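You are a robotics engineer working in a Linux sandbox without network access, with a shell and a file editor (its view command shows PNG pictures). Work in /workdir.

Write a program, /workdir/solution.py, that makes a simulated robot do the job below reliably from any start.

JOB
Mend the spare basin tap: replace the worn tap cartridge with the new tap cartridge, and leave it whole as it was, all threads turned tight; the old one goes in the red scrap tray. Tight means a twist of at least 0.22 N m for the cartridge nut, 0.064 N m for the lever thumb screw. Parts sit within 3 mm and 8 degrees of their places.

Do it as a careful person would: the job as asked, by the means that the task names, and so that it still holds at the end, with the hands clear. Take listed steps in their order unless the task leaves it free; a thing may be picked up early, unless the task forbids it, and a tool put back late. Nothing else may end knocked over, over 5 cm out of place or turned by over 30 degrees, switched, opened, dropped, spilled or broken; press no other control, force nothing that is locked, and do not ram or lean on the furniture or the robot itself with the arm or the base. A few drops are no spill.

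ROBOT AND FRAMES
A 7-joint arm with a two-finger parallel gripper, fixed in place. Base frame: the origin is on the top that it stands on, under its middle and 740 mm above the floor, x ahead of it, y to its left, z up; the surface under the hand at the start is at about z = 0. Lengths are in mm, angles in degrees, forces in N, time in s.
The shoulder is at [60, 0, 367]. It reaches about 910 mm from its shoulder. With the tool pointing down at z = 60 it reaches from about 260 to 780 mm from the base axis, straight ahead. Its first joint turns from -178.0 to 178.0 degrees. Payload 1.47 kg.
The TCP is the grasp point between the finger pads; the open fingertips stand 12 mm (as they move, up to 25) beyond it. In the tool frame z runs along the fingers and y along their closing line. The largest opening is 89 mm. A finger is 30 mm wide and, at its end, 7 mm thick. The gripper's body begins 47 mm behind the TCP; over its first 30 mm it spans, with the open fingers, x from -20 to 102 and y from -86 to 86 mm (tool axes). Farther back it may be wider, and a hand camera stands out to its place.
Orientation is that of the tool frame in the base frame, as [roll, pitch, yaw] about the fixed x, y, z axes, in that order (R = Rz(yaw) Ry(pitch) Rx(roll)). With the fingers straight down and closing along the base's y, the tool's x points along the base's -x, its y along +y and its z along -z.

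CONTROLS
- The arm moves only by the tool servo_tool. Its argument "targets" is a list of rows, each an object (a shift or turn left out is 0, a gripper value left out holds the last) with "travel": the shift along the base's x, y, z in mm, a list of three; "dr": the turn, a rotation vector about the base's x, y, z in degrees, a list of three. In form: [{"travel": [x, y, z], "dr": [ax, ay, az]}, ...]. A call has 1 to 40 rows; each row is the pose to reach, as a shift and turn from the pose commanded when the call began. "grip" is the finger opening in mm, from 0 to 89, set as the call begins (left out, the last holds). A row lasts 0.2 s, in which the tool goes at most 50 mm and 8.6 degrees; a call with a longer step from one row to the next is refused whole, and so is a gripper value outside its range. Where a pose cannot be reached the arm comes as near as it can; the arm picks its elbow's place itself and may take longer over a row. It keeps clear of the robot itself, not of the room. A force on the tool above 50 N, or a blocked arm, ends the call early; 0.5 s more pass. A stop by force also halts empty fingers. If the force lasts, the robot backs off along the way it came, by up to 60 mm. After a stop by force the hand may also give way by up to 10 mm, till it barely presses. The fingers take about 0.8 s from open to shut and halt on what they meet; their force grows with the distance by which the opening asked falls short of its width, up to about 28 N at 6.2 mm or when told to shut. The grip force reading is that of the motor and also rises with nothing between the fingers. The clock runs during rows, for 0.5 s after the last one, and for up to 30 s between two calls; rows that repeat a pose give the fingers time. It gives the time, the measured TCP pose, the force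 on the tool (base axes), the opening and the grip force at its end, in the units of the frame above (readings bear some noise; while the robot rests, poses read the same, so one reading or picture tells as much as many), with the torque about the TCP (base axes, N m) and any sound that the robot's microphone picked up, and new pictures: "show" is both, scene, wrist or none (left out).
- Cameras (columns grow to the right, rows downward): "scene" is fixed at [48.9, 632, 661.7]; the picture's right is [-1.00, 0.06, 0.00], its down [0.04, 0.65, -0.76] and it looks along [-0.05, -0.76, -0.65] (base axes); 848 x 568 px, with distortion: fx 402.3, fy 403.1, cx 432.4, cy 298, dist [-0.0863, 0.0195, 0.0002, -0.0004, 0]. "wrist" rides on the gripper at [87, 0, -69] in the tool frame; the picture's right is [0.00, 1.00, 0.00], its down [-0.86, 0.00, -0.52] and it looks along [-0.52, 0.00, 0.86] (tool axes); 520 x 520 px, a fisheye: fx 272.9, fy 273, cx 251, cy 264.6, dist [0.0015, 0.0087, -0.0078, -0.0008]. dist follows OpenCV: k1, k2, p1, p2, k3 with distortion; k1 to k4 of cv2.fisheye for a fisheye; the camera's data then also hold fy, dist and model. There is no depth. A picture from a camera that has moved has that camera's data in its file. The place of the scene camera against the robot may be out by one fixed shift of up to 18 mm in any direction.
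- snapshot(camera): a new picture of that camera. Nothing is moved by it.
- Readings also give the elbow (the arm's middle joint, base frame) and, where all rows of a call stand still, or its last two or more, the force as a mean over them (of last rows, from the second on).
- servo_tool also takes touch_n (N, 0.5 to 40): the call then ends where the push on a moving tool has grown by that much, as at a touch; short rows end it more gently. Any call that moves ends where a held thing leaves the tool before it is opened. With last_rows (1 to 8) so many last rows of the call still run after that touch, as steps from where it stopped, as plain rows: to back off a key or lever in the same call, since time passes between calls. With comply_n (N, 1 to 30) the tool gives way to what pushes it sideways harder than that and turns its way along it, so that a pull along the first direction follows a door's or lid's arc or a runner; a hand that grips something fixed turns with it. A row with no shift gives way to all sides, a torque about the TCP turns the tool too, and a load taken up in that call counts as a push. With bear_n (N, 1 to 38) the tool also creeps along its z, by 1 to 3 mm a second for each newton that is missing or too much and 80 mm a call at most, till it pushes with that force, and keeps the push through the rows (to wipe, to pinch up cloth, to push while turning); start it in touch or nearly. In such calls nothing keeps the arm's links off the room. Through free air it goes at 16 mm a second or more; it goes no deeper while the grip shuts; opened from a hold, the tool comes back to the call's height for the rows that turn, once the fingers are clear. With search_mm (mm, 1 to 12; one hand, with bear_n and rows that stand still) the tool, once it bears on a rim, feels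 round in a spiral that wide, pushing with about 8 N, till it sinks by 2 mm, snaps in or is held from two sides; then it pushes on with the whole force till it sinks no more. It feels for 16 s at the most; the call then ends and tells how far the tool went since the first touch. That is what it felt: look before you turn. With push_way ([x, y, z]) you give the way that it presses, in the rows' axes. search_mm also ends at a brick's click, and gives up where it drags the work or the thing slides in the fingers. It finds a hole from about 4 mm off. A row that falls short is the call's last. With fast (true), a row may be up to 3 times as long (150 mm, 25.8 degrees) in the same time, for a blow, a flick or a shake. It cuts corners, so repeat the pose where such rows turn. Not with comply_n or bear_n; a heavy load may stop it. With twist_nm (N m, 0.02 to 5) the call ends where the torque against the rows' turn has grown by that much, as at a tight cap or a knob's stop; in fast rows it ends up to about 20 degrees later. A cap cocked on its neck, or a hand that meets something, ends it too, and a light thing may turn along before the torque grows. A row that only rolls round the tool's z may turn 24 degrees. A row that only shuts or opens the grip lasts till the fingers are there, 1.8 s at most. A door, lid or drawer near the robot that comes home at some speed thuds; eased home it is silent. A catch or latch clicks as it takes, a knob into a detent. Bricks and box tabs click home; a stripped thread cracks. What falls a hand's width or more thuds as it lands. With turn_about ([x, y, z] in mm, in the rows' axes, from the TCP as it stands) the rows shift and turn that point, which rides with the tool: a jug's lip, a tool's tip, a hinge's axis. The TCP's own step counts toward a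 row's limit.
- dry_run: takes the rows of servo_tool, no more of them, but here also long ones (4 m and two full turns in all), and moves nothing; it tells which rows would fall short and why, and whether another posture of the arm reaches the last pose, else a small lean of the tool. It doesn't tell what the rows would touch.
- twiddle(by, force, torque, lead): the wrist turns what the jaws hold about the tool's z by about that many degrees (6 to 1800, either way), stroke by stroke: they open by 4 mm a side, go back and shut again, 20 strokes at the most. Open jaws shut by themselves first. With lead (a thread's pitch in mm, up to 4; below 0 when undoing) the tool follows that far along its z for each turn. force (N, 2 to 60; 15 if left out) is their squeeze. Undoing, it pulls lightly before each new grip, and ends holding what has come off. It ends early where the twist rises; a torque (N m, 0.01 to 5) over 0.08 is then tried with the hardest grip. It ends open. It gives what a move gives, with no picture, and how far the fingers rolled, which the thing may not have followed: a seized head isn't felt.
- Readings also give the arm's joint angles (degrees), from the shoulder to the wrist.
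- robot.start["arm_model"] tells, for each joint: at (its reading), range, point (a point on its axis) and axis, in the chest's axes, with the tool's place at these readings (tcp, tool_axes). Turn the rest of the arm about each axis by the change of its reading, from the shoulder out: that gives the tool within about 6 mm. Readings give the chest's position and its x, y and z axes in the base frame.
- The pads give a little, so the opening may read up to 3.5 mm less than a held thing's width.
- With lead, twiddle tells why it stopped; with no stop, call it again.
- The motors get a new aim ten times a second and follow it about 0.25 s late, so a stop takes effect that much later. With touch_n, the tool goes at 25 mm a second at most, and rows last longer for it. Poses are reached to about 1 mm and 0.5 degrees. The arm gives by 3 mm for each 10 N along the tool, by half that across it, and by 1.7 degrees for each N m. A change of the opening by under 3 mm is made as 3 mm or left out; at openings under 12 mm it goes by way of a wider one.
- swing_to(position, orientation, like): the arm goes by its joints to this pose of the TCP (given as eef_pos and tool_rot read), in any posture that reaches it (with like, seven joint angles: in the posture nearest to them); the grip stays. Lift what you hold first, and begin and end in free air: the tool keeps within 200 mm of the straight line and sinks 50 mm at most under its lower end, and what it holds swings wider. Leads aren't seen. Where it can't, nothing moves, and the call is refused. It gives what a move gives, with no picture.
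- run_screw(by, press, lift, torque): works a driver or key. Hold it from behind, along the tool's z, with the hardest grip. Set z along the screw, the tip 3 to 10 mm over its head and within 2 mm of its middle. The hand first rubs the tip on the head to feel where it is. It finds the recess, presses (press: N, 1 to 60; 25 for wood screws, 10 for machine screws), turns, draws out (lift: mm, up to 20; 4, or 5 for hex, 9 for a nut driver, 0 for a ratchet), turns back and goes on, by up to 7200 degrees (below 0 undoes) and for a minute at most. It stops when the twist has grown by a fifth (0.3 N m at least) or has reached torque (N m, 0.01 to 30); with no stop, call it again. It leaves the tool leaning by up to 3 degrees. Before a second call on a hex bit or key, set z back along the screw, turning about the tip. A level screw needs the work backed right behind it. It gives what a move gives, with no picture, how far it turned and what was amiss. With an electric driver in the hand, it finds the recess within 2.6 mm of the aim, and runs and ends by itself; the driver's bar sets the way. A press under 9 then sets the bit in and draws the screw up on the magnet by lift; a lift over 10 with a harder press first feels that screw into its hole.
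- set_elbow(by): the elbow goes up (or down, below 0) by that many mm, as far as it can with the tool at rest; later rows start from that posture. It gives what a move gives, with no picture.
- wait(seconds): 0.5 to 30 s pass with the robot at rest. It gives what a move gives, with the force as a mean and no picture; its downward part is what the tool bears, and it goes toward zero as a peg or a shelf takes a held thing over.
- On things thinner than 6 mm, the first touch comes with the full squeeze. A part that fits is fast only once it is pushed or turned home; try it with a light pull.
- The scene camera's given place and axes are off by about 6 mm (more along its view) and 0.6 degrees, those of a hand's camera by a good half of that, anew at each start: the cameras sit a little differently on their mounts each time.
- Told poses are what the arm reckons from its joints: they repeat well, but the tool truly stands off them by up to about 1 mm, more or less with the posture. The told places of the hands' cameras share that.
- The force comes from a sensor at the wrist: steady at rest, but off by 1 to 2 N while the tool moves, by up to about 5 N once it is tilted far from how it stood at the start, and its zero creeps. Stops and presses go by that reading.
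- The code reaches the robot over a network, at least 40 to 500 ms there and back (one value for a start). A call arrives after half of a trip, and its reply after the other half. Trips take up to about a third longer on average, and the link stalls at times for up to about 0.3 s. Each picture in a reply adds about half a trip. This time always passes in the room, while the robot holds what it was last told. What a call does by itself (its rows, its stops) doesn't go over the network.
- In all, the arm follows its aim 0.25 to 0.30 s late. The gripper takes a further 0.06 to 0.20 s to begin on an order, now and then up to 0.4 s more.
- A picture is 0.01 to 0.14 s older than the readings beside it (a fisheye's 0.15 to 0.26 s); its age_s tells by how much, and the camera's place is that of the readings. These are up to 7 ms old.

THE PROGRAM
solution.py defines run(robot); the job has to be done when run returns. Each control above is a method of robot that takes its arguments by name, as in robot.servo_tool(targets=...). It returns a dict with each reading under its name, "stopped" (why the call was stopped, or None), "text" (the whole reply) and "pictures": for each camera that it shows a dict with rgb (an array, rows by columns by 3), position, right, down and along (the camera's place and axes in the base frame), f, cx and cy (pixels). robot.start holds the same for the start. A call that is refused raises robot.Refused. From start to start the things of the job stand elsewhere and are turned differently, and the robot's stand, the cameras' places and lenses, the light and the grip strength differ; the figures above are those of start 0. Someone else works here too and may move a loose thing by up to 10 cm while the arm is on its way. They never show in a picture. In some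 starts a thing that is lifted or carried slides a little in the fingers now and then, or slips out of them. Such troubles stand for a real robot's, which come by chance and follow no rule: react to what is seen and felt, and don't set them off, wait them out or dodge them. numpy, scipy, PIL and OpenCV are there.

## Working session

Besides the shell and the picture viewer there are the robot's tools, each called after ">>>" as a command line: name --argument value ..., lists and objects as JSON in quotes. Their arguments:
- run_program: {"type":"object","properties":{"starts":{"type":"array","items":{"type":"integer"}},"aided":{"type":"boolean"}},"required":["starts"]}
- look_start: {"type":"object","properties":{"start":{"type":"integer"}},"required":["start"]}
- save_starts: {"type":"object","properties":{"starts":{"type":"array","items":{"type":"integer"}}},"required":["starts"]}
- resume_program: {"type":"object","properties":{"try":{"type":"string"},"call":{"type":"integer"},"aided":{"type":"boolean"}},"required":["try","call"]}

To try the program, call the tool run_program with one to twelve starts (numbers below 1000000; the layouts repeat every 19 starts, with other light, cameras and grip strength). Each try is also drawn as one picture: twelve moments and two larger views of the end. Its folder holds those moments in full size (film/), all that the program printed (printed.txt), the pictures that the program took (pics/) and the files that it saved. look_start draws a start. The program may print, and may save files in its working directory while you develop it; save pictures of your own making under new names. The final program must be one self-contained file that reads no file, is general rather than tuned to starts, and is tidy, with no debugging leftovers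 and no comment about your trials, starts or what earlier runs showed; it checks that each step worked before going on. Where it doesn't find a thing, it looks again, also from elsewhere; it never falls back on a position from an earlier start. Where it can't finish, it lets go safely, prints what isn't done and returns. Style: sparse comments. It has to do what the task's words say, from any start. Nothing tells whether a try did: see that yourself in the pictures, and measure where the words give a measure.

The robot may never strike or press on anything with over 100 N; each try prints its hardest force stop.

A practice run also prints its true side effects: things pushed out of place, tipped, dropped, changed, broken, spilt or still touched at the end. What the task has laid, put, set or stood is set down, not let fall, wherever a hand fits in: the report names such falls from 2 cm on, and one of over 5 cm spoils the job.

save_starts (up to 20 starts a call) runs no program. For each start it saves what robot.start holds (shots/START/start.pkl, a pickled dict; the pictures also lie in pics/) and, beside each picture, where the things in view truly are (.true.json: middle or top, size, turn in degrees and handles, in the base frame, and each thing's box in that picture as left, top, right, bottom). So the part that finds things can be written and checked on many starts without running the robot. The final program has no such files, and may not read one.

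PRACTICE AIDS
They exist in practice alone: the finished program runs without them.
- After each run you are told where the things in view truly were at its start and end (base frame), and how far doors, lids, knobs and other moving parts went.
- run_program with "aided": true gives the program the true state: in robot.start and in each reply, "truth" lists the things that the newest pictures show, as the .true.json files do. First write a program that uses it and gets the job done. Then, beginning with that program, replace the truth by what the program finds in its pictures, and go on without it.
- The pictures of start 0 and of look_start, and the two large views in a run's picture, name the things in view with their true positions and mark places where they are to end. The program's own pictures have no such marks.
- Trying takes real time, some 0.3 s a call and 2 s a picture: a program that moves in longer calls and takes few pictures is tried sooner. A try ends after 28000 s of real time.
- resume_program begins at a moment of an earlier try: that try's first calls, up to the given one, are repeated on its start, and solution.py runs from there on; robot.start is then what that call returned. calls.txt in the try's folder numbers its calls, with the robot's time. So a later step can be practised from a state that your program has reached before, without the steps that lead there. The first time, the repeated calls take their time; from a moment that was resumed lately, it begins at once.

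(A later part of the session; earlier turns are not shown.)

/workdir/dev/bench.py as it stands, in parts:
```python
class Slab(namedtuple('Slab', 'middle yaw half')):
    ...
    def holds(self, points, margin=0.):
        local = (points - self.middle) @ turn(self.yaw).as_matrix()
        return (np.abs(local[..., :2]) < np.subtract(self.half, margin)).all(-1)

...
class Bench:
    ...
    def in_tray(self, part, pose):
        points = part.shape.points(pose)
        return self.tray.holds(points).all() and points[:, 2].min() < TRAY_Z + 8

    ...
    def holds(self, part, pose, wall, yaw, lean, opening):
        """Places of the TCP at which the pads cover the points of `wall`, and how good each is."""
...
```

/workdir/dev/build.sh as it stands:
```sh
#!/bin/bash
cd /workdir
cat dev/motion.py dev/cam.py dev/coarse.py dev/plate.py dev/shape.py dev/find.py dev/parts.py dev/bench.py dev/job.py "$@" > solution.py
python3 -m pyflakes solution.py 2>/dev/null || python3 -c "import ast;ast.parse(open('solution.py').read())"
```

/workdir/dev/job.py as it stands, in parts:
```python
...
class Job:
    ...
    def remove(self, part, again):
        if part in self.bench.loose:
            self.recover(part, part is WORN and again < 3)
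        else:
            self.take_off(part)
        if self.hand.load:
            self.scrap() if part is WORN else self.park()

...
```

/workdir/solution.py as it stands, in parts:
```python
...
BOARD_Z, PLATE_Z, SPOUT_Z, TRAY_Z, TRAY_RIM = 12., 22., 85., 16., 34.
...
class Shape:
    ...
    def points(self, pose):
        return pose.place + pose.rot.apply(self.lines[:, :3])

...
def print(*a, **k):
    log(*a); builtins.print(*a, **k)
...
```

```bash
cd /workdir; cat dev/cam.py dev/coarse.py dev/plate.py dev/shape.py dev/find.py
```

```text
class View:
    """A picture with its camera; `mount` corrects the hand camera's told place (mm) and axes (rad)."""

    def __init__(self, pic, mount=np.zeros(6)):
        self.pic = pic
        self.rgb = np.asarray(pic['rgb'], np.float32)
        self.log = np.log(cv2.GaussianBlur(self.rgb, (0, 0), 0.6) + 6)
        self.fisheye = pic.get('model') == 'fisheye'
        self.remount(mount)

    def remount(self, mount):
        axes = np.array([self.pic[k] for k in ('right', 'down', 'along')], float).T
        self.origin = np.asarray(self.pic['position'], float) + axes @ mount[:3]
        self.axes = axes @ Rot.from_rotvec(mount[3:]).as_matrix()

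    def project(self, points):
        x, y, z = np.moveaxis((points - self.origin) @ self.axes, -1, 0)
        k = self.pic['dist']
        if self.fisheye:
            r = np.hypot(x, y) + 1e-9
            a = np.arctan2(r, z)
            s = a * np.polyval([k[3], k[2], k[1], k[0], 1], np.minimum(a, 1.3) ** 2) / r
        else:
            z = np.maximum(z, 1.)
            r2 = np.minimum((x * x + y * y) / (z * z), 2.)
            s = (1 + k[0] * r2 + k[1] * r2 * r2) / z
        return np.stack([self.pic['f'] * x * s + self.pic['cx'], self.pic['fy'] * y * s + self.pic['cy']], -1)

    def sees(self, px):
        """Inside the picture and clear of the hand."""
        x, y = px[..., 0], px[..., 1]
        rows, cols = self.rgb.shape[:2]
        ok = (x > 1) & (y > 1) & (x < cols - 2) & (y < rows - 2)
        if self.fisheye:
            x, y = (x - self.pic['cx']) / self.pic['f'], (y - self.pic['cy']) / self.pic['fy']
            ok &= (np.hypot(x, y) < 1.04) & (y < 0.55)
        return ok

    def sample(self, px, image=None):
        flat = px.reshape(-1, 2).astype(np.float32)
        image = self.log if image is None else image
        grid = np.resize(flat, (len(flat) // 1000 + 1, 1000, 2))
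        out = cv2.remap(image, grid, None, cv2.INTER_LINEAR, borderMode=cv2.BORDER_REPLICATE)
        return out.reshape(-1, *image.shape[2:])[:len(flat)].reshape(px.shape[:-1] + image.shape[2:])

    def plan(self, centre, yaw, half, res, image=None):
        """The picture laid flat on the level of `centre`: points, values and validity."""
        a, b = np.meshgrid(np.arange(-half[0], half[0] + 1e-6, res), np.arange(-half[1], half[1] + 1e-6, res))
        points = centre + a[..., None] * way(yaw) + b[..., None] * way(yaw + 90)
        px = self.project(points)
        return points, self.sample(px, image), self.sees(px)


BOARD_Z, PLATE_Z, SPOUT_Z, TRAY_Z, TRAY_RIM = 12., 22., 85., 16., 34.
BOARD_HALF, PLATE_HALF, TRAY_HALF = (420., 155.), (85., 65.), (55., 45.)
AXIS_BEHIND_MIDDLE = 25.
FINGERTIP = 25.2
CARRY = 220.


def brightness(log):
    return log.mean(-1)


def warmth(log):
    return log[..., 0] - log[..., 2]


def side_steps(field, ok, half, gap, cap):
    """For every pixel as a rectangle's middle: the mean outward rise of `field` over each of its sides."""
    sides = []
    for axis, reach, length in ((1, half[0], half[1]), (0, half[1], half[0])):
        both = np.roll(ok, gap, axis) & np.roll(ok, -gap, axis)
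        rise = np.clip((np.roll(field, -gap, axis) - np.roll(field, gap, axis)) / cap, -1, 1) * both
        size = 2 * int(length) + 1
        rise = cv2.blur(rise.astype(np.float32), (1, size) if axis else (size, 1), borderType=cv2.BORDER_CONSTANT)
        for sign in (1, -1):
            shift = np.float32([[1, 0, -sign * reach * axis], [0, 1, -sign * reach * (1 - axis)]])
            sides.append(sign * cv2.warpAffine(rise, shift, rise.shape[::-1]))
    return np.array(sides)


def find_board(view):
    """The brown board with the grey plate near its middle: (score, board's middle, its long way)."""
    res, span, middle = 6., 1020., np.array([250., 0., BOARD_Z + 4])
    _, log, ok = view.plan(middle, 0, (span, span), res)
    stack = np.dstack([brightness(log), warmth(log), ok]).astype(np.float32)
    c = span / res
    best = (-9., None, None)
    for yaw in np.arange(0, 180, 2.):
        flat = cv2.warpAffine(stack, cv2.getRotationMatrix2D((c, c), yaw, 1), stack.shape[:2])
        seen = flat[..., 2] > 0.99
        rim = side_steps(flat[..., 0], seen, np.divide(BOARD_HALF, res), 2, 0.4)
        plate = side_steps(flat[..., 1], seen, np.divide(PLATE_HALF, res), 2, 0.2).mean(0)
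        score = 0.1 * (rim[0] + rim[1]) + 0.15 * (rim[2] + rim[3]) + 0.5 * cv2.dilate(plate, np.ones((5, 5)))
        row, col = np.unravel_index(score.argmax(), score.shape)
        if score[row, col] > best[0]:
            best = (score[row, col], middle + res * ((col - c) * way(yaw) + (row - c) * way(yaw + 90)), yaw)
    return best


def find_plate(view, board, front):
    """The plate's rough middle and front anywhere on the board."""
    res, best = 3., (-9., None, None)
    for yaw in front + np.arange(-40, 41, 4):
        points, log, ok = view.plan(at(board, PLATE_Z), yaw - 90, (330, 270), res)
        score = side_steps(warmth(log), ok, np.divide(PLATE_HALF, res), 2, 0.2).mean(0)
        if score.max() > best[0]:
            best = (score.max(), at(points.reshape(-1, 3)[score.argmax()], 0), yaw)
    return best[1:]


def plate_edges(view, middle, front, reach):
    """Edge points of the plate near a guess: their places on the plate, pixels and normals in the picture."""
    along, across = np.linspace(-78, 78, 27), np.linspace(-58, 58, 21)
    local = np.array([(sign * PLATE_HALF[1], a, sign, 0) for sign in (1, -1) for a in along] +
                     [(a, sign * PLATE_HALF[0], 0, sign) for sign in (1, -1) for a in across])
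    axes = np.array([way(front), way(front + 90)])
    points, normals = at(middle, 0) + local[:, :2] @ axes, local[:, 2:] @ axes
    points[:, 2] = np.where(((view.origin - points) * normals).sum(1) > 0, BOARD_Z, PLATE_Z)
    steps = np.arange(-reach - 3, reach + 3.01, 0.25)
    px = view.project(points[:, None] + steps[:, None] * normals[:, None])
    profile = np.mean([warmth(view.sample(px + d)) for d in ((0, 0), (1, 0), (-1, 0), (0, 1), (0, -1))], 0)
    rise = gaussian_filter1d(profile, 5, axis=1, order=1, mode='nearest')[:, 12:-12]
    k = rise.argmax(1) + 12
    rows = np.arange(len(k))
    good = (rise.max(1) > 0.008) & view.sees(px).all(1) & (k > 12) & (k < len(steps) - 13)
    tangent = view.project(points + np.cross(UP, normals)) - view.project(points)
    normal = tangent[:, ::-1] * (1, -1) / np.linalg.norm(tangent, axis=1)[:, None]
    return np.c_[local[:, :2], points[:, 2]][good], px[rows, k][good], normal[good]


def fit_plate(views, middle, front, mount=None):
    """The plate's middle and front, the share of its outline seen, and the mount (fitted unless given)."""
    scale = np.array([2., 2., 2., .004, .004, .004])
    x = np.r_[middle[:2], front, np.zeros(6) if mount is None else []]

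    def misfit(x):
        out = [x[3:]]
        for view, (local, px, normal) in zip(views, edges):
            view.remount(x[3:] * scale if mount is None else mount)
            out.append(((view.project(at(x, 0) + turn(x[2]).apply(local)) - px) * normal).sum(1))
        return np.concatenate(out)

    for reach in (14, 8, 4):
        edges = [plate_edges(view, x, x[2], reach) for view in views]
        if sum(len(e[0]) for e in edges) < 20:
            return middle, front, 0., mount
        x = least_squares(misfit, x, loss='cauchy', f_scale=reach / 6).x
    share = (np.abs(misfit(x)[len(x) - 3:]) < 1.5).sum() / (96 * len(views))
    return at(x, 0), x[2], share, x[3:] * scale if mount is None else mount


Pose = namedtuple('Pose', 'place rot')


def circle(radius, z, y=0.):
    """Points of a level circle, each with its tangent."""
    a = np.linspace(0, 2 * np.pi, max(int(radius * 1.8), 8), endpoint=False)
    return np.c_[radius * np.cos(a), y + radius * np.sin(a), z + 0 * a, -np.sin(a), np.cos(a), 0 * a]


def segment(a, b):
    n = max(int(np.linalg.norm(b - a) / 3), 2)
    return np.c_[a + np.outer((np.arange(n) + 0.5) / n, b - a), np.tile(unit(b - a), (n, 1))]


class Shape:
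    """A turned body, given by the (radius, height) corners of its outside and how deep it is hollow from below."""

    def __init__(self, section, hollow=0, blade=None, dots=()):
        corners = np.array(section + [(section[-1][0], hollow), (section[0][0], hollow)])
        mask = cv2.fillPoly(np.zeros((300, 120), np.uint8), [np.int32(corners * 4 + (0, 4))], 1)
        self.mask = cv2.erode(mask, np.ones((3, 3)))
        self.walls = [(r, low, high) for (r, low), (s, high) in zip(section, section[1:]) if r == s and high > low]
        lines = [circle(r, z) for r, z in section if r] + [circle(*dot) for dot in dots]
        self.blade = blade and np.array(blade, float)
        if blade:
            root, tip = (self.blade[i] + [(0, 8, 0), (0, -8, 0)] for i in (0, 1))
            lines += [segment(root[0], tip[0]), segment(root[1], tip[1]), segment(*tip)]
        self.lines = np.vstack(lines)
        self.middle = UP * section[-1][1] / 2
        self.balls = [(UP * (low + high) / 2, np.hypot(r, (high - low) / 2)) for r, low, high in self.walls]
        self.balls += [(p, 11) for p in np.linspace(*self.blade, 5)] if blade else []

    def points(self, pose):
        return pose.place + pose.rot.apply(self.lines[:, :3])

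    def centre(self, pose):
        return pose.place + pose.rot.apply(self.middle)

    def edges(self, eye):
        """The edges and outlines that show from a point in the body's own axes: points and tangents."""
        lines = [self.lines]
        for radius, low, high in self.walls:
            half = np.degrees(np.arccos(min(radius / (np.hypot(*eye[:2]) + 1e-6), 1)))
            if half > 30:
                sides = radius * way(bearing(eye) + half), radius * way(bearing(eye) - half)
                lines += [segment(at(side, low), at(side, high)) for side in sides]
        lines = np.vstack(lines)
        rays = lines[:, None, :3] + np.arange(1, 46, 1.2)[:, None] * unit(eye - lines[:, :3])[:, None]
        rows = np.clip(rays[..., 2] * 4 + 4.5, 0, 299).astype(int)
        cols = np.clip(np.hypot(rays[..., 0], rays[..., 1]) * 4 + 0.5, 0, 119).astype(int)
        shown = lines[~self.mask[rows, cols].any(1)]
        return shown[:, :3], shown[:, 3:]

    def resting(self, rot, point, edge=np.min):
        """The pose with this turn in which the body's middle is over a point and its lowest edge level with it."""
        return Pose(at(point - rot.apply(self.middle), point[2] - edge(rot.apply(self.lines[:, :3])[:, 2])), rot)


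def agreement(views, shape, pose, shifts=np.zeros((1, 3)), gap=1.):
    """How much of the body's edges the pictures bear out, for each shift of the pose."""
    total, matrix = 0., pose.rot.as_matrix()
    for view in views:
        points, tangents = shape.edges((view.origin - pose.place) @ matrix)
        points = pose.place + points @ matrix.T
        px = view.project(points)
        along = view.project(points + tangents @ matrix.T) - px
        weight = np.linalg.norm(along, axis=1)
        along = gap * unit(along)
        across = along[:, ::-1] * (1, -1)
        slope = view.project(points + np.eye(3)[:, None]) - px
        px = px + np.tensordot(shifts, slope, 1)
        step, grain = (np.linalg.norm(view.sample(px + d) - view.sample(px - d), axis=-1) for d in (across, along))
        step = np.maximum(step - grain, 0)
        total = total + ((step / (step + 0.2) - 0.25) * view.sees(px)) @ weight / (weight.max() + 1e-9)
    return total / len(views)


def grid(reach, step, heights=(0,)):
    a = np.arange(-reach, reach + 1e-6, step)
    return np.array([(x, y, z) for x in a for y in a for z in heights], float)


def slide(views, shape, pose, shifts, gap):
    scores = agreement(views, shape, pose, shifts, gap)
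    return scores.max(), Pose(pose.place + shifts[scores.argmax()], pose.rot)


def refine(views, shape, pose, free=True):
    """Climbs to the best pose nearby; unless free, the body only slides and turns on its level."""
    axes = np.eye(3) if free else UP[None][:shape.blade is not None]
    for step, angle, gap in ((1., 6., 1.5), (0.7, 3., 1.2), (0.35, 1.2, 1.), (0.2, 0.5, 1.)):
        shifts = grid(2 * step, step, (-step, 0, step) if free else (0,))
        best = slide(views, shape, pose, shifts, gap)
        for axis in np.tile(axes, (2, 1)):
            pose = best[1]
            for sign in (1, -1):
                rot = Rot.from_rotvec(sign * angle * axis, degrees=True) * pose.rot
                turned = Pose(shape.centre(pose) - rot.apply(shape.middle), rot)
                best = max(best, slide(views, shape, turned, shifts, gap), key=first)
        pose = best[1]
    return best


def quality(views, shape, pose):
    """About 0.4 where the pictures clearly show the body in that pose, and 0.1 or less where they show none."""
    counts = [len(shape.edges(pose.rot.inv().apply(view.origin - pose.place))[0]) for view in views]
    return agreement(views, shape, pose)[0] / np.mean(counts)


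def blueness(log, mat):
    return np.clip((warmth(mat - log) - 0.33) / 0.3, 0, 1)


def redness(log, mat):
    return np.clip(((log - mat) @ np.float32([1, -1, 0]) - 0.3) / 0.3, 0, 1)


def blobs(mask, points, res):
    """Points of each patch of a mask, the largest first, with its area."""
    mask = cv2.morphologyEx(mask.astype(np.uint8), cv2.MORPH_OPEN, np.ones((2, 2), np.uint8))
    count, label, stats, _ = cv2.connectedComponentsWithStats(mask)
    order = sorted(range(1, count), key=lambda i: -stats[i, 4])
    return [(points[label == i], stats[i, 4] * res * res) for i in order[:6]]


def cover(view, solid, px):
    """How far a convex solid covers each of the pixels (0 to 1)."""
    hull = cv2.convexHull(view.project(solid).astype(np.float32))[:, 0].astype(float)
    side = np.roll(hull, -1, 0) - hull
    normal = side[:, ::-1] * (1, -1) / (np.linalg.norm(side, axis=1)[:, None] + 1e-9)
    return np.clip(0.5 - (px @ normal.T - (hull * normal).sum(1)).max(1) / 2.5, 0, 1)


def box(x, y, z):
    return np.array([(a, b, c) for a in x for b in y for c in z], float)


def drum(radius, low, high):
    return np.vstack([circle(radius, low), circle(radius, high)])[:, :3]


BARREL, RIB, STEM = drum(12.5, 0, 38), box((11, 15.7), (-3, 3), (12, 31)), box((-5, 5), (-5, 5), (38, 65))


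def fit_cartridge(views, mats, place):
    """Place and rib direction of the standing blue cartridge, and how well its shape agrees (0 to 1)."""
    data = []
    for view, mat in zip(views, mats):
        x, y, w, h = cv2.boundingRect(view.project(drum(26, 0, 45) + place).astype(np.float32))
        px = np.mgrid[x:x + w, y:y + h].reshape(2, -1).T.astype(float)
        px = px[view.sees(px)]
        data.append((view, px, blueness(view.sample(px), mat)))

    def misfit(x):
        out = []
        for view, px, blue in data:
            barrel, rib, stem = (cover(view, turn(x[2]).apply(s) + at(x, place[2]), px) for s in (BARREL, RIB, STEM))
            out.append(np.maximum(barrel, rib) * (1 - stem) - blue)
        return np.concatenate(out)

    def cost(x):
        return (misfit(x) ** 2).sum()

    def improve(x):
        return minimize(cost, x, method='Nelder-Mead', options=dict(
            xatol=0.1, fatol=0.1, initial_simplex=x + np.vstack([np.zeros(3), np.diag([2., 2., 10.])]))).x

    x = improve(np.r_[place[:2], 0.])
    x = improve(min((np.r_[x[:2], a] for a in range(0, 360, 10)), key=cost))
    x = min((improve(x + (0, 0, a)) for a in (0, 90, 180, 270)), key=cost)
    return at(x, place[2]), x[2], 1 - cost(x) / (sum((blue ** 2).sum() for _, _, blue in data) + 1)
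```

```bash
cd /workdir; sed -i 's/            self.recover(part, part is WORN and again < 3)/            self.recover(part)/' dev/job.py; dev/build.sh; awk 'length>120{print FILENAME": "FNR": "length}' solution.py; wc solution.py; python3 -m pyflakes solution.py; python3 - <<'E'
import ast,re
src=open('/workdir/solution.py').read()
t=ast.parse(src)
names=set()
for n in ast.walk(t):
    if isinstance(n,(ast.FunctionDef,ast.ClassDef)): names.add(n.name)
for n in t.body:
    if isinstance(n,ast.Assign):
        for x in n.targets:
            for y in ast.walk(x):
                if isinstance(y,ast.Name): names.add(y.id)
    if isinstance(n,(ast.Import,ast.ImportFrom)):
        for a in n.names: names.add(a.asname or a.name)
for k in sorted(names):
    c=len(re.findall(r'\b'+k+r'\b',src))
    if c<2: print('unused',k)
E
```

```text
 1341  8158 65540 solution.py
unused run
python3.13: No module named pyflakes
```

```bash
cd /workdir; grep -l Traceback runs/*/printed.txt | tail; python3 - <<'E'
p='/workdir/dev/bench.py'
s=open(p).read()
old="        return self.tray.holds(points).all() and points[:, 2].min() < TRAY_Z + 8"
new="        return self.tray and self.tray.holds(points).all() and points[:, 2].min() < TRAY_Z + 8"
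assert old in s
open(p,'w').write(s.replace(old,new))
E
dev/build.sh; grep -n "truth\|open(\|pickle\|Proxy" solution.py; grep -n "#" solution.py; tail -16 solution.py; cp solution.py dev/final_a.txt
```

```text
runs/026_start89/printed.txt
15:SPARE = 18.  # by which the fingers open wider than what they take
518:    lies: tuple  # roll and pitch of each way it may come to rest
519:    width: float  # between the pads
520:    seat: float  # height of its foot when fitted
521:    hold: float  # TCP over its foot
522:    top: float  # over its foot, where the fingertips press on it
523:    free: float  # over its seat: clear of the tap,
524:    entered: float  # on its way in,
525:    rests: float  # and all the way in, but not yet fastened
527:    tight: float = 0.  # N m
685:            if part is LEVER:  # upside down, it is best turned over with its blade toward the robot
748:Held = namedtuple('Held', 'part grip lean usual')  # grip: its pose in the tool's axes; lean: to set it down with
761:    # Looking
945:    # Feeling
978:    # Taking and putting down
1163:    # The tap
1213:        if part is SCREW:  # its hole is shallow, so the depth is taken against the lever's top beside it
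1269:    # The steps
        return reason


def run(robot):
    job = Job(robot)
    steps = [('find the tap', job.find_tap)]
    steps += [('take off the ' + part.name, job.remove, part) for part in (SCREW, LEVER, DOME, NUT)]
    steps += [('put the worn cartridge in the tray', job.remove, WORN)]
    steps += [('fit the ' + part.name, job.fit, part) for part in (NEW, NUT, DOME, LEVER, SCREW)]
    for count, (task, *step) in enumerate(steps):
        reason = job.attend(*step)
        if reason:
            print('Not done: %s (%s)' % (task, reason), *(later[0] for later in steps[count + 1:]), sep='; ')
            return
    job.withdraw()
    print('The tap is mended.')
```

```bash
cd /workdir; cat runs/026_start89/printed.txt | cut -c1-200
```

```text
TROUBLE remove ['thumb screw', 0] the arm did not get there call 73
Traceback (most recent call last):
  File "solution.py", line 1322, in attend
    return step(*args, again)
  File "solution.py", line 1400, in wrapped
    r = fn(self, *a, **k)
  File "solution.py", line 1281, in remove
    self.scrap() if part is WORN else self.park()
                                      ~~~~~~~~~^^
  File "solution.py", line 1035, in park
    self.travel(place, yaw, z, lean)
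    ~~~~~~~~~~~^^^^^^^^^^^^^^^^^^^^^
  File "solution.py", line 777, in travel
    raise Trouble('the arm did not get there')
<run_path>.Trouble: the arm did not get there

During handling of the above exception, another exception occurred:

Traceback (most recent call last):
  File "solution.py", line 1481, in run
    _run(Proxy(_Replay(robot)))
    ~~~~^^^^^^^^^^^^^^^^^^^^^^^
  File "solution.py", line 1336, in run
    reason = job.attend(*step)
  File "solution.py", line 1325, in attend
    self.withdraw()
    ~~~~~~~~~~~~~^^
  File "solution.py", line 1307, in withdraw
    self.park()
    ~~~~~~~~~^^
  File "solution.py", line 1035, in park
    self.travel(place, yaw, z, lean)
    ~~~~~~~~~~~^^^^^^^^^^^^^^^^^^^^^
  File "solution.py", line 772, in travel
    if not hand.move(at(place, z), yaw, lean, step=48, **args):
           ~~~~~~~~~^^^^^^^^^^^^^^^^^^^^^^^^^^^^^^^^^^^^^^^^^^
  File "solution.py", line 136, in move
    if not self.do('servo_tool', now[-1], targets=self.rows(now + now[-1:] * (0 if poses else hold)), **args):
           ~~~~~~~^^^^^^^^^^^^^^^^^^^^^^^^^^^^^^^^^^^^^^^^^^^^^^^^^^^^^^^^^^^^^^^^^^^^^^^^^^^^^^^^^^^^^^^^^^^
  File "solution.py", line 106, in do
    self.last = getattr(self.robot, name)(**args)
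                ~~~~~~~~~~~~~~~~~~~~~~~~~^^^^^^^^
  File "solution.py", line 1386, in <lambda>
    return lambda **args: self.call(name, **args)
                          ~~~~~~~~~^^^^^^^^^^^^^^
  File "solution.py", line 1444, in _call
    return self.send(name, **args)
           ~~~~~~~~~^^^^^^^^^^^^^^
  File "solution.py", line 1370, in send
    r = getattr(self.robot, name)(**args)
  File "solution.py", line 1474, in call
    assert was == name, (self.n, was, name)
           ^^^^^^^^^^^
AssertionError: (78, 'snapshot', 'servo_tool')
```

>>> run_program --starts '[98,99,100,101,102,103,104,105,106,107,108,109]' --aided false

```text
start 98: the program ran to its end; ended at 1750 s after 393 calls; force stops 0; side effects: none; picture: runs/028_start98/film.png
truly, at the start (base frame, mm): new tap cartridge middle [531.0, 205.0, 45.0], turned -105.0 degrees; tap dome middle [640.0, 46.0, 127.0], turned 135.0 degrees; tap lever middle [663.0, 69.0, 162.0], turned 135.0 degrees; lever thumb screw middle [640.0, 46.0, 172.0], turned 135.0 degrees; red scrap tray inside top [389.0, 248.0, 16.0], turned 135.0 degrees; tap leaflet middle [380.0, -151.0, 133.0], turned 120.0 degrees
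truly, at the end (base frame, mm): new tap cartridge middle [531.0, 205.0, 45.0], turned -105.0 degrees; tap dome middle [640.0, 46.0, 127.0], turned 135.0 degrees; tap lever middle [626.0, 227.0, 65.0], turned -165.0 degrees; lever thumb screw middle [531.0, 128.0, 22.0], turned 77.0 degrees; worn tap cartridge middle [641.0, 47.0, 127.0], turned 135.0 degrees; red scrap tray inside top [389.0, 248.0, 16.0], turned 135.0 degrees; spare basin tap middle [667.0, 73.0, 66.0], turned 135.0 degrees; tap repair board middle [651.0, 57.0, 6.0], turned 135.0 degrees; red scrap tray middle [389.0, 248.0, 23.0], turned 135.0 degrees; tap leaflet middle [380.0, -151.0, 133.0], turned 120.0 degrees
Not done: take off the lever (it is not in sight); take off the dome; take off the cartridge nut; put the worn cartridge in the tray; fit the new cartridge; fit the cartridge nut; fit the dome; fit the lever; fit the thumb screw

start 99: the program ran to its end; ended at 662 s after 326 calls; force stops 0; side effects: none; picture: runs/028_start99/film.png
truly, at the start (base frame, mm): new tap cartridge middle [468.0, 46.0, 45.0], turned -159.0 degrees; tap dome middle [569.0, 46.0, 127.0], turned 135.0 degrees; tap lever middle [592.0, 69.0, 162.0], turned 135.0 degrees; lever thumb screw middle [569.0, 46.0, 172.0], turned 135.0 degrees; red scrap tray inside top [318.0, 247.0, 16.0], turned 135.0 degrees; red scrap tray middle [318.0, 247.0, 23.0], turned 135.0 degrees
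truly, at the end (base frame, mm): tap dome middle [569.0, 46.0, 127.0], turned 134.0 degrees; tap lever middle [593.0, 68.0, 162.0], turned 133.0 degrees; lever thumb screw middle [569.0, 46.0, 172.0], turned 82.0 degrees; worn tap cartridge middle [325.0, 250.0, 49.0], turned 135.0 degrees; red scrap tray inside top [318.0, 247.0, 16.0], turned 135.0 degrees; spare basin tap middle [596.0, 72.0, 66.0], turned 135.0 degrees; tap repair board middle [580.0, 56.0, 6.0], turned 135.0 degrees; tap leaflet middle [402.0, -158.0, 133.0], turned 135.0 degrees; red scrap tray middle [318.0, 247.0, 23.0], turned 135.0 degrees
The tap is mended.

start 100: the program ran to its end; ended at 643 s after 323 calls; force stops 0; side effects: none; picture: runs/028_start100/film.png
truly, at the start (base frame, mm): new tap cartridge middle [525.0, 128.0, 45.0], turned 33.0 degrees; tap dome middle [640.0, -24.0, 127.0], turned 135.0 degrees; tap lever middle [663.0, -1.0, 162.0], turned 135.0 degrees; lever thumb screw middle [640.0, -24.0, 172.0], turned 135.0 degrees; red scrap tray inside top [489.0, 222.0, 16.0], turned -148.0 degrees; red scrap tray middle [489.0, 222.0, 23.0], turned -148.0 degrees
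truly, at the end (base frame, mm): tap dome middle [640.0, -24.0, 127.0], turned 141.0 degrees; tap lever middle [663.0, -1.0, 162.0], turned 134.0 degrees; lever thumb screw middle [640.0, -24.0, 172.0], turned 83.0 degrees; worn tap cartridge middle [492.0, 223.0, 49.0], turned 135.0 degrees; red scrap tray inside top [489.0, 222.0, 16.0], turned -148.0 degrees; spare basin tap middle [667.0, 3.0, 66.0], turned 135.0 degrees; tap repair board middle [650.0, -14.0, 6.0], turned 135.0 degrees; tap leaflet middle [442.0, -247.0, 133.0], turned 142.0 degrees; red scrap tray middle [489.0, 222.0, 23.0], turned -148.0 degrees
The tap is mended.

start 101: the program ran to its end; ended at 679 s after 325 calls; force stops 0; side effects: none; picture: runs/028_start101/film.png
truly, at the start (base frame, mm): new tap cartridge middle [454.0, 80.0, 45.0], turned 21.0 degrees; tap dome middle [605.0, -60.0, 127.0], turned 135.0 degrees; tap lever middle [628.0, -37.0, 162.0], turned 135.0 degrees; lever thumb screw middle [605.0, -60.0, 172.0], turned 135.0 degrees; red scrap tray inside top [353.0, 142.0, 16.0], turned 135.0 degrees; red scrap tray middle [353.0, 142.0, 23.0], turned 135.0 degrees
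truly, at the end (base frame, mm): tap dome middle [605.0, -60.0, 127.0], turned 135.0 degrees; tap lever middle [628.0, -37.0, 162.0], turned 135.0 degrees; lever thumb screw middle [605.0, -60.0, 172.0], turned 95.0 degrees; worn tap cartridge middle [359.0, 144.0, 49.0], turned 135.0 degrees; red scrap tray inside top [354.0, 141.0, 16.0], turned 135.0 degrees; spare basin tap middle [632.0, -33.0, 66.0], turned 135.0 degrees; tap repair board middle [615.0, -49.0, 6.0], turned 135.0 degrees; tap leaflet middle [367.0, -226.0, 133.0], turned 140.0 degrees; red scrap tray middle [354.0, 141.0, 23.0], turned 135.0 degrees
The tap is mended.

start 102: the program ran to its end; ended at 646 s after 329 calls; force stops 0; side effects: none; picture: runs/028_start102/film.png
truly, at the start (base frame, mm): new tap cartridge middle [395.0, 180.0, 45.0], turned 0.0 degrees; tap dome middle [569.0, 46.0, 127.0], turned 135.0 degrees; tap lever middle [592.0, 69.0, 162.0], turned 135.0 degrees; lever thumb screw middle [569.0, 46.0, 172.0], turned 135.0 degrees; red scrap tray inside top [318.0, 248.0, 16.0], turned 135.0 degrees; tap leaflet middle [314.0, -202.0, 133.0], turned 132.0 degrees
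truly, at the end (base frame, mm): tap dome middle [568.0, 46.0, 127.0], turned 135.0 degrees; tap lever middle [591.0, 69.0, 162.0], turned 135.0 degrees; lever thumb screw middle [568.0, 46.0, 172.0], turned 79.0 degrees; worn tap cartridge middle [322.0, 250.0, 49.0], turned 135.0 degrees; red scrap tray inside top [318.0, 248.0, 16.0], turned 135.0 degrees; spare basin tap middle [595.0, 73.0, 66.0], turned 135.0 degrees; tap repair board middle [580.0, 57.0, 6.0], turned 135.0 degrees; tap leaflet middle [314.0, -202.0, 133.0], turned 132.0 degrees; red scrap tray middle [318.0, 248.0, 23.0], turned 135.0 degrees
The tap is mended.

start 103: the program ran to its end; ended at 709 s after 319 calls; force stops 0; side effects: none; picture: runs/028_start103/film.png
truly, at the start (base frame, mm): new tap cartridge middle [275.0, 565.0, 45.0], turned 3.0 degrees; tap dome middle [520.0, 485.0, 127.0], turned 180.0 degrees; tap lever middle [520.0, 518.0, 162.0], turned 180.0 degrees; lever thumb screw middle [520.0, 485.0, 172.0], turned 180.0 degrees; red scrap tray inside top [200.0, 450.0, 16.0], turned 180.0 degrees; red scrap tray middle [200.0, 450.0, 23.0], turned 180.0 degrees
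truly, at the end (base frame, mm): tap dome middle [520.0, 485.0, 127.0], turned 180.0 degrees; tap lever middle [520.0, 518.0, 162.0], turned 179.0 degrees; lever thumb screw middle [520.0, 485.0, 172.0], turned 125.0 degrees; worn tap cartridge middle [201.0, 454.0, 49.0], turned 179.0 degrees; red scrap tray inside top [200.0, 450.0, 16.0], turned 180.0 degrees; spare basin tap middle [520.0, 523.0, 66.0], turned 180.0 degrees; tap repair board middle [520.0, 500.0, 6.0], turned 180.0 degrees; tap leaflet middle [471.0, 135.0, 133.0], turned 172.0 degrees; red scrap tray middle [200.0, 450.0, 23.0], turned 180.0 degrees
The tap is mended.

start 104: the program ran to its end; ended at 674 s after 322 calls; force stops 0; side effects: none; picture: runs/028_start104/film.png
truly, at the start (base frame, mm): new tap cartridge middle [571.0, 37.0, 45.0], turned 10.0 degrees; tap dome middle [711.0, -24.0, 127.0], turned 135.0 degrees; tap lever middle [734.0, -1.0, 162.0], turned 135.0 degrees; lever thumb screw middle [711.0, -24.0, 172.0], turned 135.0 degrees; red scrap tray inside top [546.0, 212.0, 16.0], turned -73.0 degrees; red scrap tray middle [546.0, 212.0, 23.0], turned -73.0 degrees
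truly, at the end (base frame, mm): tap dome middle [710.0, -25.0, 127.0], turned 135.0 degrees; tap lever middle [733.0, -1.0, 162.0], turned 135.0 degrees; lever thumb screw middle [710.0, -25.0, 172.0], turned 87.0 degrees; worn tap cartridge middle [549.0, 215.0, 49.0], turned 135.0 degrees; red scrap tray inside top [546.0, 212.0, 16.0], turned -73.0 degrees; spare basin tap middle [737.0, 2.0, 66.0], turned 135.0 degrees; tap repair board middle [721.0, -14.0, 6.0], turned 135.0 degrees; tap leaflet middle [478.0, -242.0, 133.0], turned 119.0 degrees; red scrap tray middle [546.0, 212.0, 23.0], turned -73.0 degrees
The tap is mended.

start 105: the program ran to its end; ended at 900 s after 381 calls; force stops 0; side effects: none; picture: runs/028_start105/film.png
truly, at the start (base frame, mm): new tap cartridge middle [593.0, 220.0, 45.0], turned -90.0 degrees; tap dome middle [605.0, 11.0, 127.0], turned 135.0 degrees; tap lever middle [628.0, 34.0, 162.0], turned 135.0 degrees; lever thumb screw middle [605.0, 11.0, 172.0], turned 135.0 degrees; red scrap tray inside top [353.0, 212.0, 16.0], turned 135.0 degrees; tap leaflet middle [337.0, -182.0, 133.0], turned 142.0 degrees
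truly, at the end (base frame, mm): tap dome middle [604.0, 11.0, 127.0], turned 135.0 degrees; tap lever middle [627.0, 34.0, 162.0], turned 135.0 degrees; lever thumb screw middle [604.0, 11.0, 172.0], turned 38.0 degrees; worn tap cartridge middle [360.0, 215.0, 49.0], turned 135.0 degrees; red scrap tray inside top [353.0, 212.0, 16.0], turned 135.0 degrees; spare basin tap middle [631.0, 38.0, 66.0], turned 135.0 degrees; tap repair board middle [615.0, 22.0, 6.0], turned 135.0 degrees; tap leaflet middle [337.0, -182.0, 133.0], turned 142.0 degrees; red scrap tray middle [353.0, 212.0, 23.0], turned 135.0 degrees
The tap is mended.

start 106: the program ran to its end; ended at 737 s after 360 calls; force stops 0; side effects: none; picture: runs/028_start106/film.png
truly, at the start (base frame, mm): new tap cartridge middle [519.0, 144.0, 45.0], turned 44.0 degrees; tap dome middle [675.0, 11.0, 127.0], turned 135.0 degrees; tap lever middle [698.0, 34.0, 162.0], turned 135.0 degrees; lever thumb screw middle [675.0, 11.0, 172.0], turned 135.0 degrees; red scrap tray inside top [424.0, 212.0, 16.0], turned 135.0 degrees; red scrap tray middle [424.0, 212.0, 23.0], turned 135.0 degrees; spare basin tap middle [702.0, 38.0, 66.0], turned 135.0 degrees; tap leaflet middle [496.0, -214.0, 133.0], turned 129.0 degrees
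truly, at the end (base frame, mm): tap dome middle [675.0, 11.0, 127.0], turned 140.0 degrees; tap lever middle [698.0, 34.0, 162.0], turned 135.0 degrees; lever thumb screw middle [675.0, 11.0, 172.0], turned 83.0 degrees; worn tap cartridge middle [431.0, 215.0, 49.0], turned 135.0 degrees; red scrap tray inside top [424.0, 212.0, 16.0], turned 135.0 degrees; spare basin tap middle [702.0, 38.0, 66.0], turned 135.0 degrees; tap repair board middle [686.0, 21.0, 6.0], turned 135.0 degrees; tap leaflet middle [496.0, -214.0, 133.0], turned 129.0 degrees; red scrap tray middle [424.0, 212.0, 23.0], turned 135.0 degrees
The tap is mended.

start 107: the program ran to its end; ended at 955 s after 441 calls; force stops 0; side effects: none; picture: runs/028_start107/film.png
truly, at the start (base frame, mm): new tap cartridge middle [353.0, 474.0, 45.0], turned -102.0 degrees; tap dome middle [520.0, 485.0, 127.0], turned 180.0 degrees; tap lever middle [520.0, 518.0, 162.0], turned 180.0 degrees; lever thumb screw middle [520.0, 485.0, 172.0], turned 180.0 degrees; red scrap tray inside top [249.0, 530.0, 16.0], turned 145.0 degrees; tap leaflet middle [494.0, 166.0, 133.0], turned 164.0 degrees
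truly, at the end (base frame, mm): tap dome middle [520.0, 485.0, 127.0], turned 180.0 degrees; tap lever middle [521.0, 518.0, 162.0], turned 178.0 degrees; lever thumb screw middle [520.0, 485.0, 172.0], turned 129.0 degrees; worn tap cartridge middle [250.0, 533.0, 49.0], turned 179.0 degrees; red scrap tray inside top [249.0, 530.0, 16.0], turned 145.0 degrees; spare basin tap middle [520.0, 523.0, 66.0], turned -180.0 degrees; tap repair board middle [520.0, 500.0, 6.0], turned -180.0 degrees; tap leaflet middle [494.0, 166.0, 133.0], turned 164.0 degrees; red scrap tray middle [249.0, 530.0, 23.0], turned 145.0 degrees
The tap is mended.

start 108: the program ran to its end; ended at 671 s after 325 calls; force stops 0; side effects: none; picture: runs/028_start108/film.png
truly, at the start (base frame, mm): new tap cartridge middle [537.0, 181.0, 45.0], turned 180.0 degrees; tap dome middle [640.0, 46.0, 127.0], turned 135.0 degrees; tap lever middle [663.0, 69.0, 162.0], turned 135.0 degrees; lever thumb screw middle [640.0, 46.0, 172.0], turned 135.0 degrees; red scrap tray inside top [389.0, 248.0, 16.0], turned 135.0 degrees; red scrap tray middle [389.0, 248.0, 23.0], turned 135.0 degrees
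truly, at the end (base frame, mm): tap dome middle [639.0, 47.0, 127.0], turned 135.0 degrees; tap lever middle [662.0, 70.0, 162.0], turned 135.0 degrees; lever thumb screw middle [639.0, 47.0, 172.0], turned 87.0 degrees; worn tap cartridge middle [392.0, 249.0, 49.0], turned 135.0 degrees; red scrap tray inside top [389.0, 248.0, 16.0], turned 135.0 degrees; spare basin tap middle [666.0, 74.0, 66.0], turned 135.0 degrees; tap repair board middle [650.0, 57.0, 6.0], turned 135.0 degrees; tap leaflet middle [403.0, -167.0, 133.0], turned 126.0 degrees; red scrap tray middle [389.0, 248.0, 23.0], turned 135.0 degrees
The tap is mended.

start 109: the program ran to its end; ended at 665 s after 331 calls; force stops 0; side effects: none; picture: runs/028_start109/film.png
truly, at the start (base frame, mm): new tap cartridge middle [545.0, 50.0, 45.0], turned 72.0 degrees; tap dome middle [605.0, -60.0, 127.0], turned 135.0 degrees; tap lever middle [628.0, -37.0, 162.0], turned 135.0 degrees; lever thumb screw middle [605.0, -60.0, 172.0], turned 135.0 degrees; red scrap tray inside top [353.0, 142.0, 16.0], turned 135.0 degrees; spare basin tap middle [632.0, -33.0, 66.0], turned 135.0 degrees; tap repair board middle [615.0, -49.0, 6.0], turned 135.0 degrees; tap leaflet middle [383.0, -278.0, 133.0], turned 138.0 degrees; red scrap tray middle [353.0, 142.0, 23.0], turned 135.0 degrees
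truly, at the end (base frame, mm): tap dome middle [604.0, -60.0, 127.0], turned 135.0 degrees; tap lever middle [627.0, -37.0, 162.0], turned 135.0 degrees; lever thumb screw middle [604.0, -60.0, 172.0], turned 91.0 degrees; worn tap cartridge middle [358.0, 146.0, 49.0], turned 134.0 degrees; red scrap tray inside top [353.0, 142.0, 16.0], turned 135.0 degrees; spare basin tap middle [631.0, -33.0, 66.0], turned 135.0 degrees; tap repair board middle [615.0, -49.0, 6.0], turned 135.0 degrees; tap leaflet middle [383.0, -278.0, 133.0], turned 138.0 degrees; red scrap tray middle [353.0, 142.0, 23.0], turned 135.0 degrees
The tap is mended.
```

View /workdir/runs/028_start98/film.png

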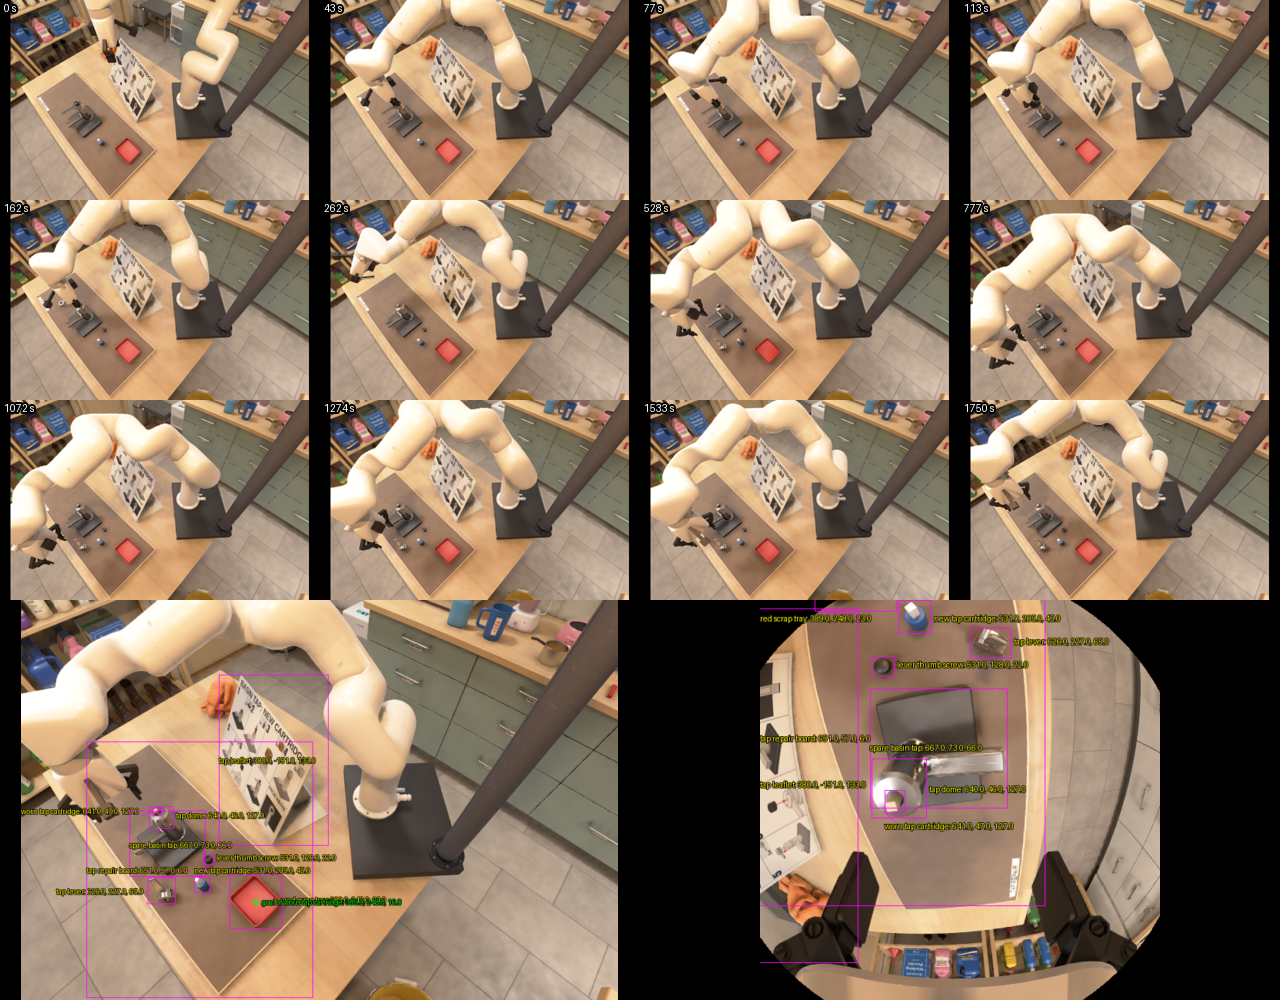

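```bash
cd /workdir; ls runs/028_start98 runs/028_start98/film; ls runs/028_start98/pics | head -60; sed -n 1,140p runs/028_start98/calls.txt | cut -c1-200
```

```text
runs/028_start98:
calls.txt
film
film.png
pics
printed.txt
solution.py

runs/028_start98/film:
00_0s.png
01_43s.png
02_77s.png
03_113s.png
04_162s.png
05_262s.png
06_528s.png
07_777s.png
08_1072s.png
09_1274s.png
10_1533s.png
11_1750s.png
000_scene.json
000_scene.png
000_wrist.json
000_wrist.png
006_wrist.json
006_wrist.png
010_wrist.json
010_wrist.png
014_wrist.json
014_wrist.png
017_wrist.json
017_wrist.png
019_wrist.json
019_wrist.png
022_wrist.json
022_wrist.png
024_wrist.json
024_wrist.png
047_wrist.json
047_wrist.png
105_wrist.json
105_wrist.png
108_wrist.json
108_wrist.png
119_wrist.json
119_wrist.png
128_wrist.json
128_wrist.png
132_wrist.json
132_wrist.png
134_wrist.json
134_wrist.png
137_wrist.json
137_wrist.png
140_wrist.json
140_wrist.png
142_wrist.json
142_wrist.png
144_wrist.json
144_wrist.png
175_wrist.json
175_wrist.png
178_wrist.json
178_wrist.png
180_wrist.json
180_wrist.png
183_wrist.json
183_wrist.png
186_wrist.json
186_wrist.png
188_wrist.json
188_wrist.png
190_wrist.json
190_wrist.png
194_wrist.json
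194_wrist.png
196_wrist.json
196_wrist.png
198_wrist.json
198_wrist.png
1 0.8 s servo_tool
2 1.9 s servo_tool
3 4.3 s swing_to
4 7.5 s servo_tool
5 7.6 s snapshot
6 12.9 s servo_tool
7 16.6 s servo_tool
8 16.8 s snapshot
9 21.6 s servo_tool
10 25.2 s servo_tool
11 25.4 s snapshot
12 28.8 s servo_tool
13 28.9 s snapshot
14 32.3 s servo_tool
15 32.5 s snapshot
16 35.8 s servo_tool
17 36.0 s snapshot
18 38.1 s servo_tool
19 38.2 s snapshot
20 39.3 s servo_tool
21 40.8 s servo_tool
22 43.2 s servo_tool
23 44.7 s servo_tool
24 46.6 s servo_tool
25 47.9 s servo_tool
26 49.2 s servo_tool
27 50.3 s servo_tool
28 51.6 s servo_tool
29 52.9 s servo_tool
30 54.8 s servo_tool
31 56.1 s servo_tool
32 57.5 s servo_tool
33 58.6 s servo_tool
34 59.9 s servo_tool
35 61.2 s servo_tool
36 62.1 s servo_tool
37 63.2 s servo_tool
38 63.3 s snapshot
39 64.4 s servo_tool
40 65.3 s servo_tool
41 67.0 s servo_tool
42 68.7 s servo_tool
43 69.9 s servo_tool
44 71.2 s servo_tool
45 72.0 s servo_tool
46 74.4 s servo_tool
47 75.5 s servo_tool
48 76.8 s servo_tool
49 78.8 s servo_tool
50 80.7 s servo_tool
51 81.9 s servo_tool
52 83.2 s servo_tool
53 84.6 s servo_tool
54 86.6 s servo_tool
55 88.7 s servo_tool
56 90.2 s servo_tool
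57 92.1 s servo_tool
58 94.0 s servo_tool
59 95.2 s servo_tool
60 96.5 s servo_tool
61 97.9 s servo_tool
62 100.0 s servo_tool
63 101.9 s servo_tool
64 103.2 s servo_tool
65 105.1 s servo_tool
66 107.0 s servo_tool
67 108.3 s servo_tool
68 109.6 s servo_tool
69 111.0 s servo_tool
70 112.9 s servo_tool
71 114.9 s servo_tool
72 116.2 s servo_tool
73 118.1 s servo_tool
74 120.1 s servo_tool
75 121.6 s servo_tool
76 123.7 s servo_tool
77 124.6 s servo_tool
78 128.4 s servo_tool
79 129.7 s servo_tool
80 132.2 s servo_tool
81 134.7 s servo_tool
82 136.1 s servo_tool
83 137.6 s servo_tool
84 137.8 s snapshot
85 139.3 s servo_tool
86 141.0 s servo_tool
87 141.1 s snapshot
88 142.2 s servo_tool
89 143.1 s servo_tool
90 145.6 s servo_tool
91 147.5 s servo_tool
92 149.6 s servo_tool
93 150.9 s servo_tool
94 152.2 s servo_tool
95 153.4 s servo_tool
96 153.6 s snapshot
97 154.6 s servo_tool
98 156.6 s servo_tool
99 162.1 s servo_tool
100 162.9 s servo_tool
101 163.8 s servo_tool
102 168.5 s servo_tool
103 170.0 s servo_tool
104 170.2 s snapshot
105 175.2 s servo_tool
106 178.8 s servo_tool
107 179.0 s snapshot
108 182.6 s servo_tool
109 182.8 s snapshot
110 186.3 s servo_tool
111 186.5 s snapshot
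112 219.4 s servo_tool
113 219.6 s snapshot
114 223.6 s servo_tool
115 223.7 s snapshot
116 227.7 s servo_tool
117 227.8 s snapshot
118 234.7 s servo_tool
119 236.1 s dry_run
120 241.9 s servo_tool
121 245.1 s servo_tool
122 248.2 s servo_tool
123 251.2 s servo_tool
124 252.2 s servo_tool
125 254.7 s servo_tool
126 256.5 s servo_tool
127 258.6 s servo_tool
128 260.7 s servo_tool
129 262.2 s servo_tool
130 262.6 s dry_run
131 267.3 s servo_tool
132 268.9 s servo_tool
133 272.0 s servo_tool
134 275.2 s servo_tool
135 278.3 s servo_tool
136 280.8 s servo_tool
137 283.4 s servo_tool
138 284.9 s servo_tool
139 286.4 s servo_tool
140 288.1 s servo_tool
```

```bash
cd /workdir; ls runs/028_start98/pics/*.png | wc -l; ls runs/028_start98/pics/*wrist.png | sed 's/.*\///' | tr '\n' ' '; sed -n 140,200p runs/028_start98/calls.txt | tr '\n' ';'; python3 - <<'E'
from PIL import Image, ImageDraw
import glob
fs=sorted(glob.glob('/workdir/runs/028_start98/pics/*_wrist.png'))[10:30]
W=5
im=Image.new('RGB',(W*360,(len(fs)+W-1)//W*360))
for i,f in enumerate(fs):
    a=Image.open(f).convert('RGB').resize((360,360)); ImageDraw.Draw(a).text((3,3),f.split('/')[-1],fill=(255,255,0))
    im.paste(a,(i%W*360,i//W*360))
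im.save('/tmp/m98.png')
E
```

```text
119
000_wrist.png 006_wrist.png 010_wrist.png 014_wrist.png 017_wrist.png 019_wrist.png 022_wrist.png 024_wrist.png 047_wrist.png 105_wrist.png 108_wrist.png 119_wrist.png 128_wrist.png 132_wrist.png 134_wrist.png 137_wrist.png 140_wrist.png 142_wrist.png 144_wrist.png 175_wrist.png 178_wrist.png 180_wrist.png 183_wrist.png 186_wrist.png 188_wrist.png 190_wrist.png 194_wrist.png 196_wrist.png 198_wrist.png 202_wrist.png 204_wrist.png 206_wrist.png 210_wrist.png 212_wrist.png 214_wrist.png 218_wrist.png 220_wrist.png 222_wrist.png 226_wrist.png 234_wrist.png 237_wrist.png 240_wrist.png 242_wrist.png 245_wrist.png 247_wrist.png 249_wrist.png 253_wrist.png 255_wrist.png 257_wrist.png 261_wrist.png 263_wrist.png 265_wrist.png 269_wrist.png 271_wrist.png 273_wrist.png 277_wrist.png 279_wrist.png 281_wrist.png 285_wrist.png 293_wrist.png 296_wrist.png 298_wrist.png 300_wrist.png 303_wrist.png 305_wrist.png 307_wrist.png 310_wrist.png 313_wrist.png 315_wrist.png 318_wrist.png 320_wrist.png 322_wrist.png 326_wrist.png 328_wrist.png 330_wrist.png 333_wrist.png 335_wrist.png 338_wrist.png 341_wrist.png 349_wrist.png 353_wrist.png 355_wrist.png 357_wrist.png 359_wrist.png 361_wrist.png 363_wrist.png 367_wrist.png 369_wrist.png 371_wrist.png 374_wrist.png 376_wrist.png 378_wrist.png 382_wrist.png 384_wrist.png 386_wrist.png 389_wrist.png 391_wrist.png 393_wrist.png 397_wrist.png 405_wrist.png 408_wrist.png 410_wrist.png 412_wrist.png 414_wrist.png 416_wrist.png 419_wrist.png 422_wrist.png 424_wrist.png 426_wrist.png 430_wrist.png 432_wrist.png 434_wrist.png 437_wrist.png 439_wrist.png 441_wrist.png 445_wrist.png 447_wrist.png 449_wrist.png 140 288.1 s servo_tool;141 292.8 s servo_tool;142 296.6 s servo_tool;143 296.8 s snapshot;144 301.7 s servo_tool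;145 305.5 s servo_tool;146 305.6 s snapshot;147 309.2 s servo_tool;148 309.3 s snapshot;149 312.9 s servo_tool;150 313.0 s snapshot;151 345.6 s servo_tool;152 345.7 s snapshot;153 349.7 s servo_tool;154 350.0 s snapshot;155 354.0 s servo_tool;156 354.1 s snapshot;157 388.9 s servo_tool;158 392.0 s servo_tool;159 392.2 s snapshot;160 396.2 s servo_tool;161 396.3 s snapshot;162 400.3 s servo_tool;163 400.4 s snapshot;164 435.3 s servo_tool;165 438.2 s servo_tool;166 438.4 s snapshot;167 442.4 s servo_tool;168 442.5 s snapshot;169 446.5 s servo_tool;170 446.7 s snapshot;171 481.6 s servo_tool;172 484.5 s servo_tool;173 484.7 s snapshot;174 488.7 s servo_tool;175 488.9 s snapshot;176 492.9 s servo_tool;177 493.0 s snapshot;178 527.9 s servo_tool;179 531.5 s servo_tool;180 531.6 s snapshot;181 535.8 s servo_tool;182 535.9 s snapshot;183 539.9 s servo_tool;184 540.1 s snapshot;185 571.4 s servo_tool;186 574.6 s servo_tool;187 574.7 s snapshot;188 575.7 s servo_tool;189 577.8 s servo_tool;190 583.3 s servo_tool;191 584.2 s servo_tool;192 585.1 s servo_tool;193 589.8 s servo_tool;194 591.4 s servo_tool;195 591.5 s snapshot;196 596.6 s servo_tool;197 600.5 s servo_tool;198 600.7 s snapshot;199 604.3 s servo_tool;200 604.4 s snapshot;
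```

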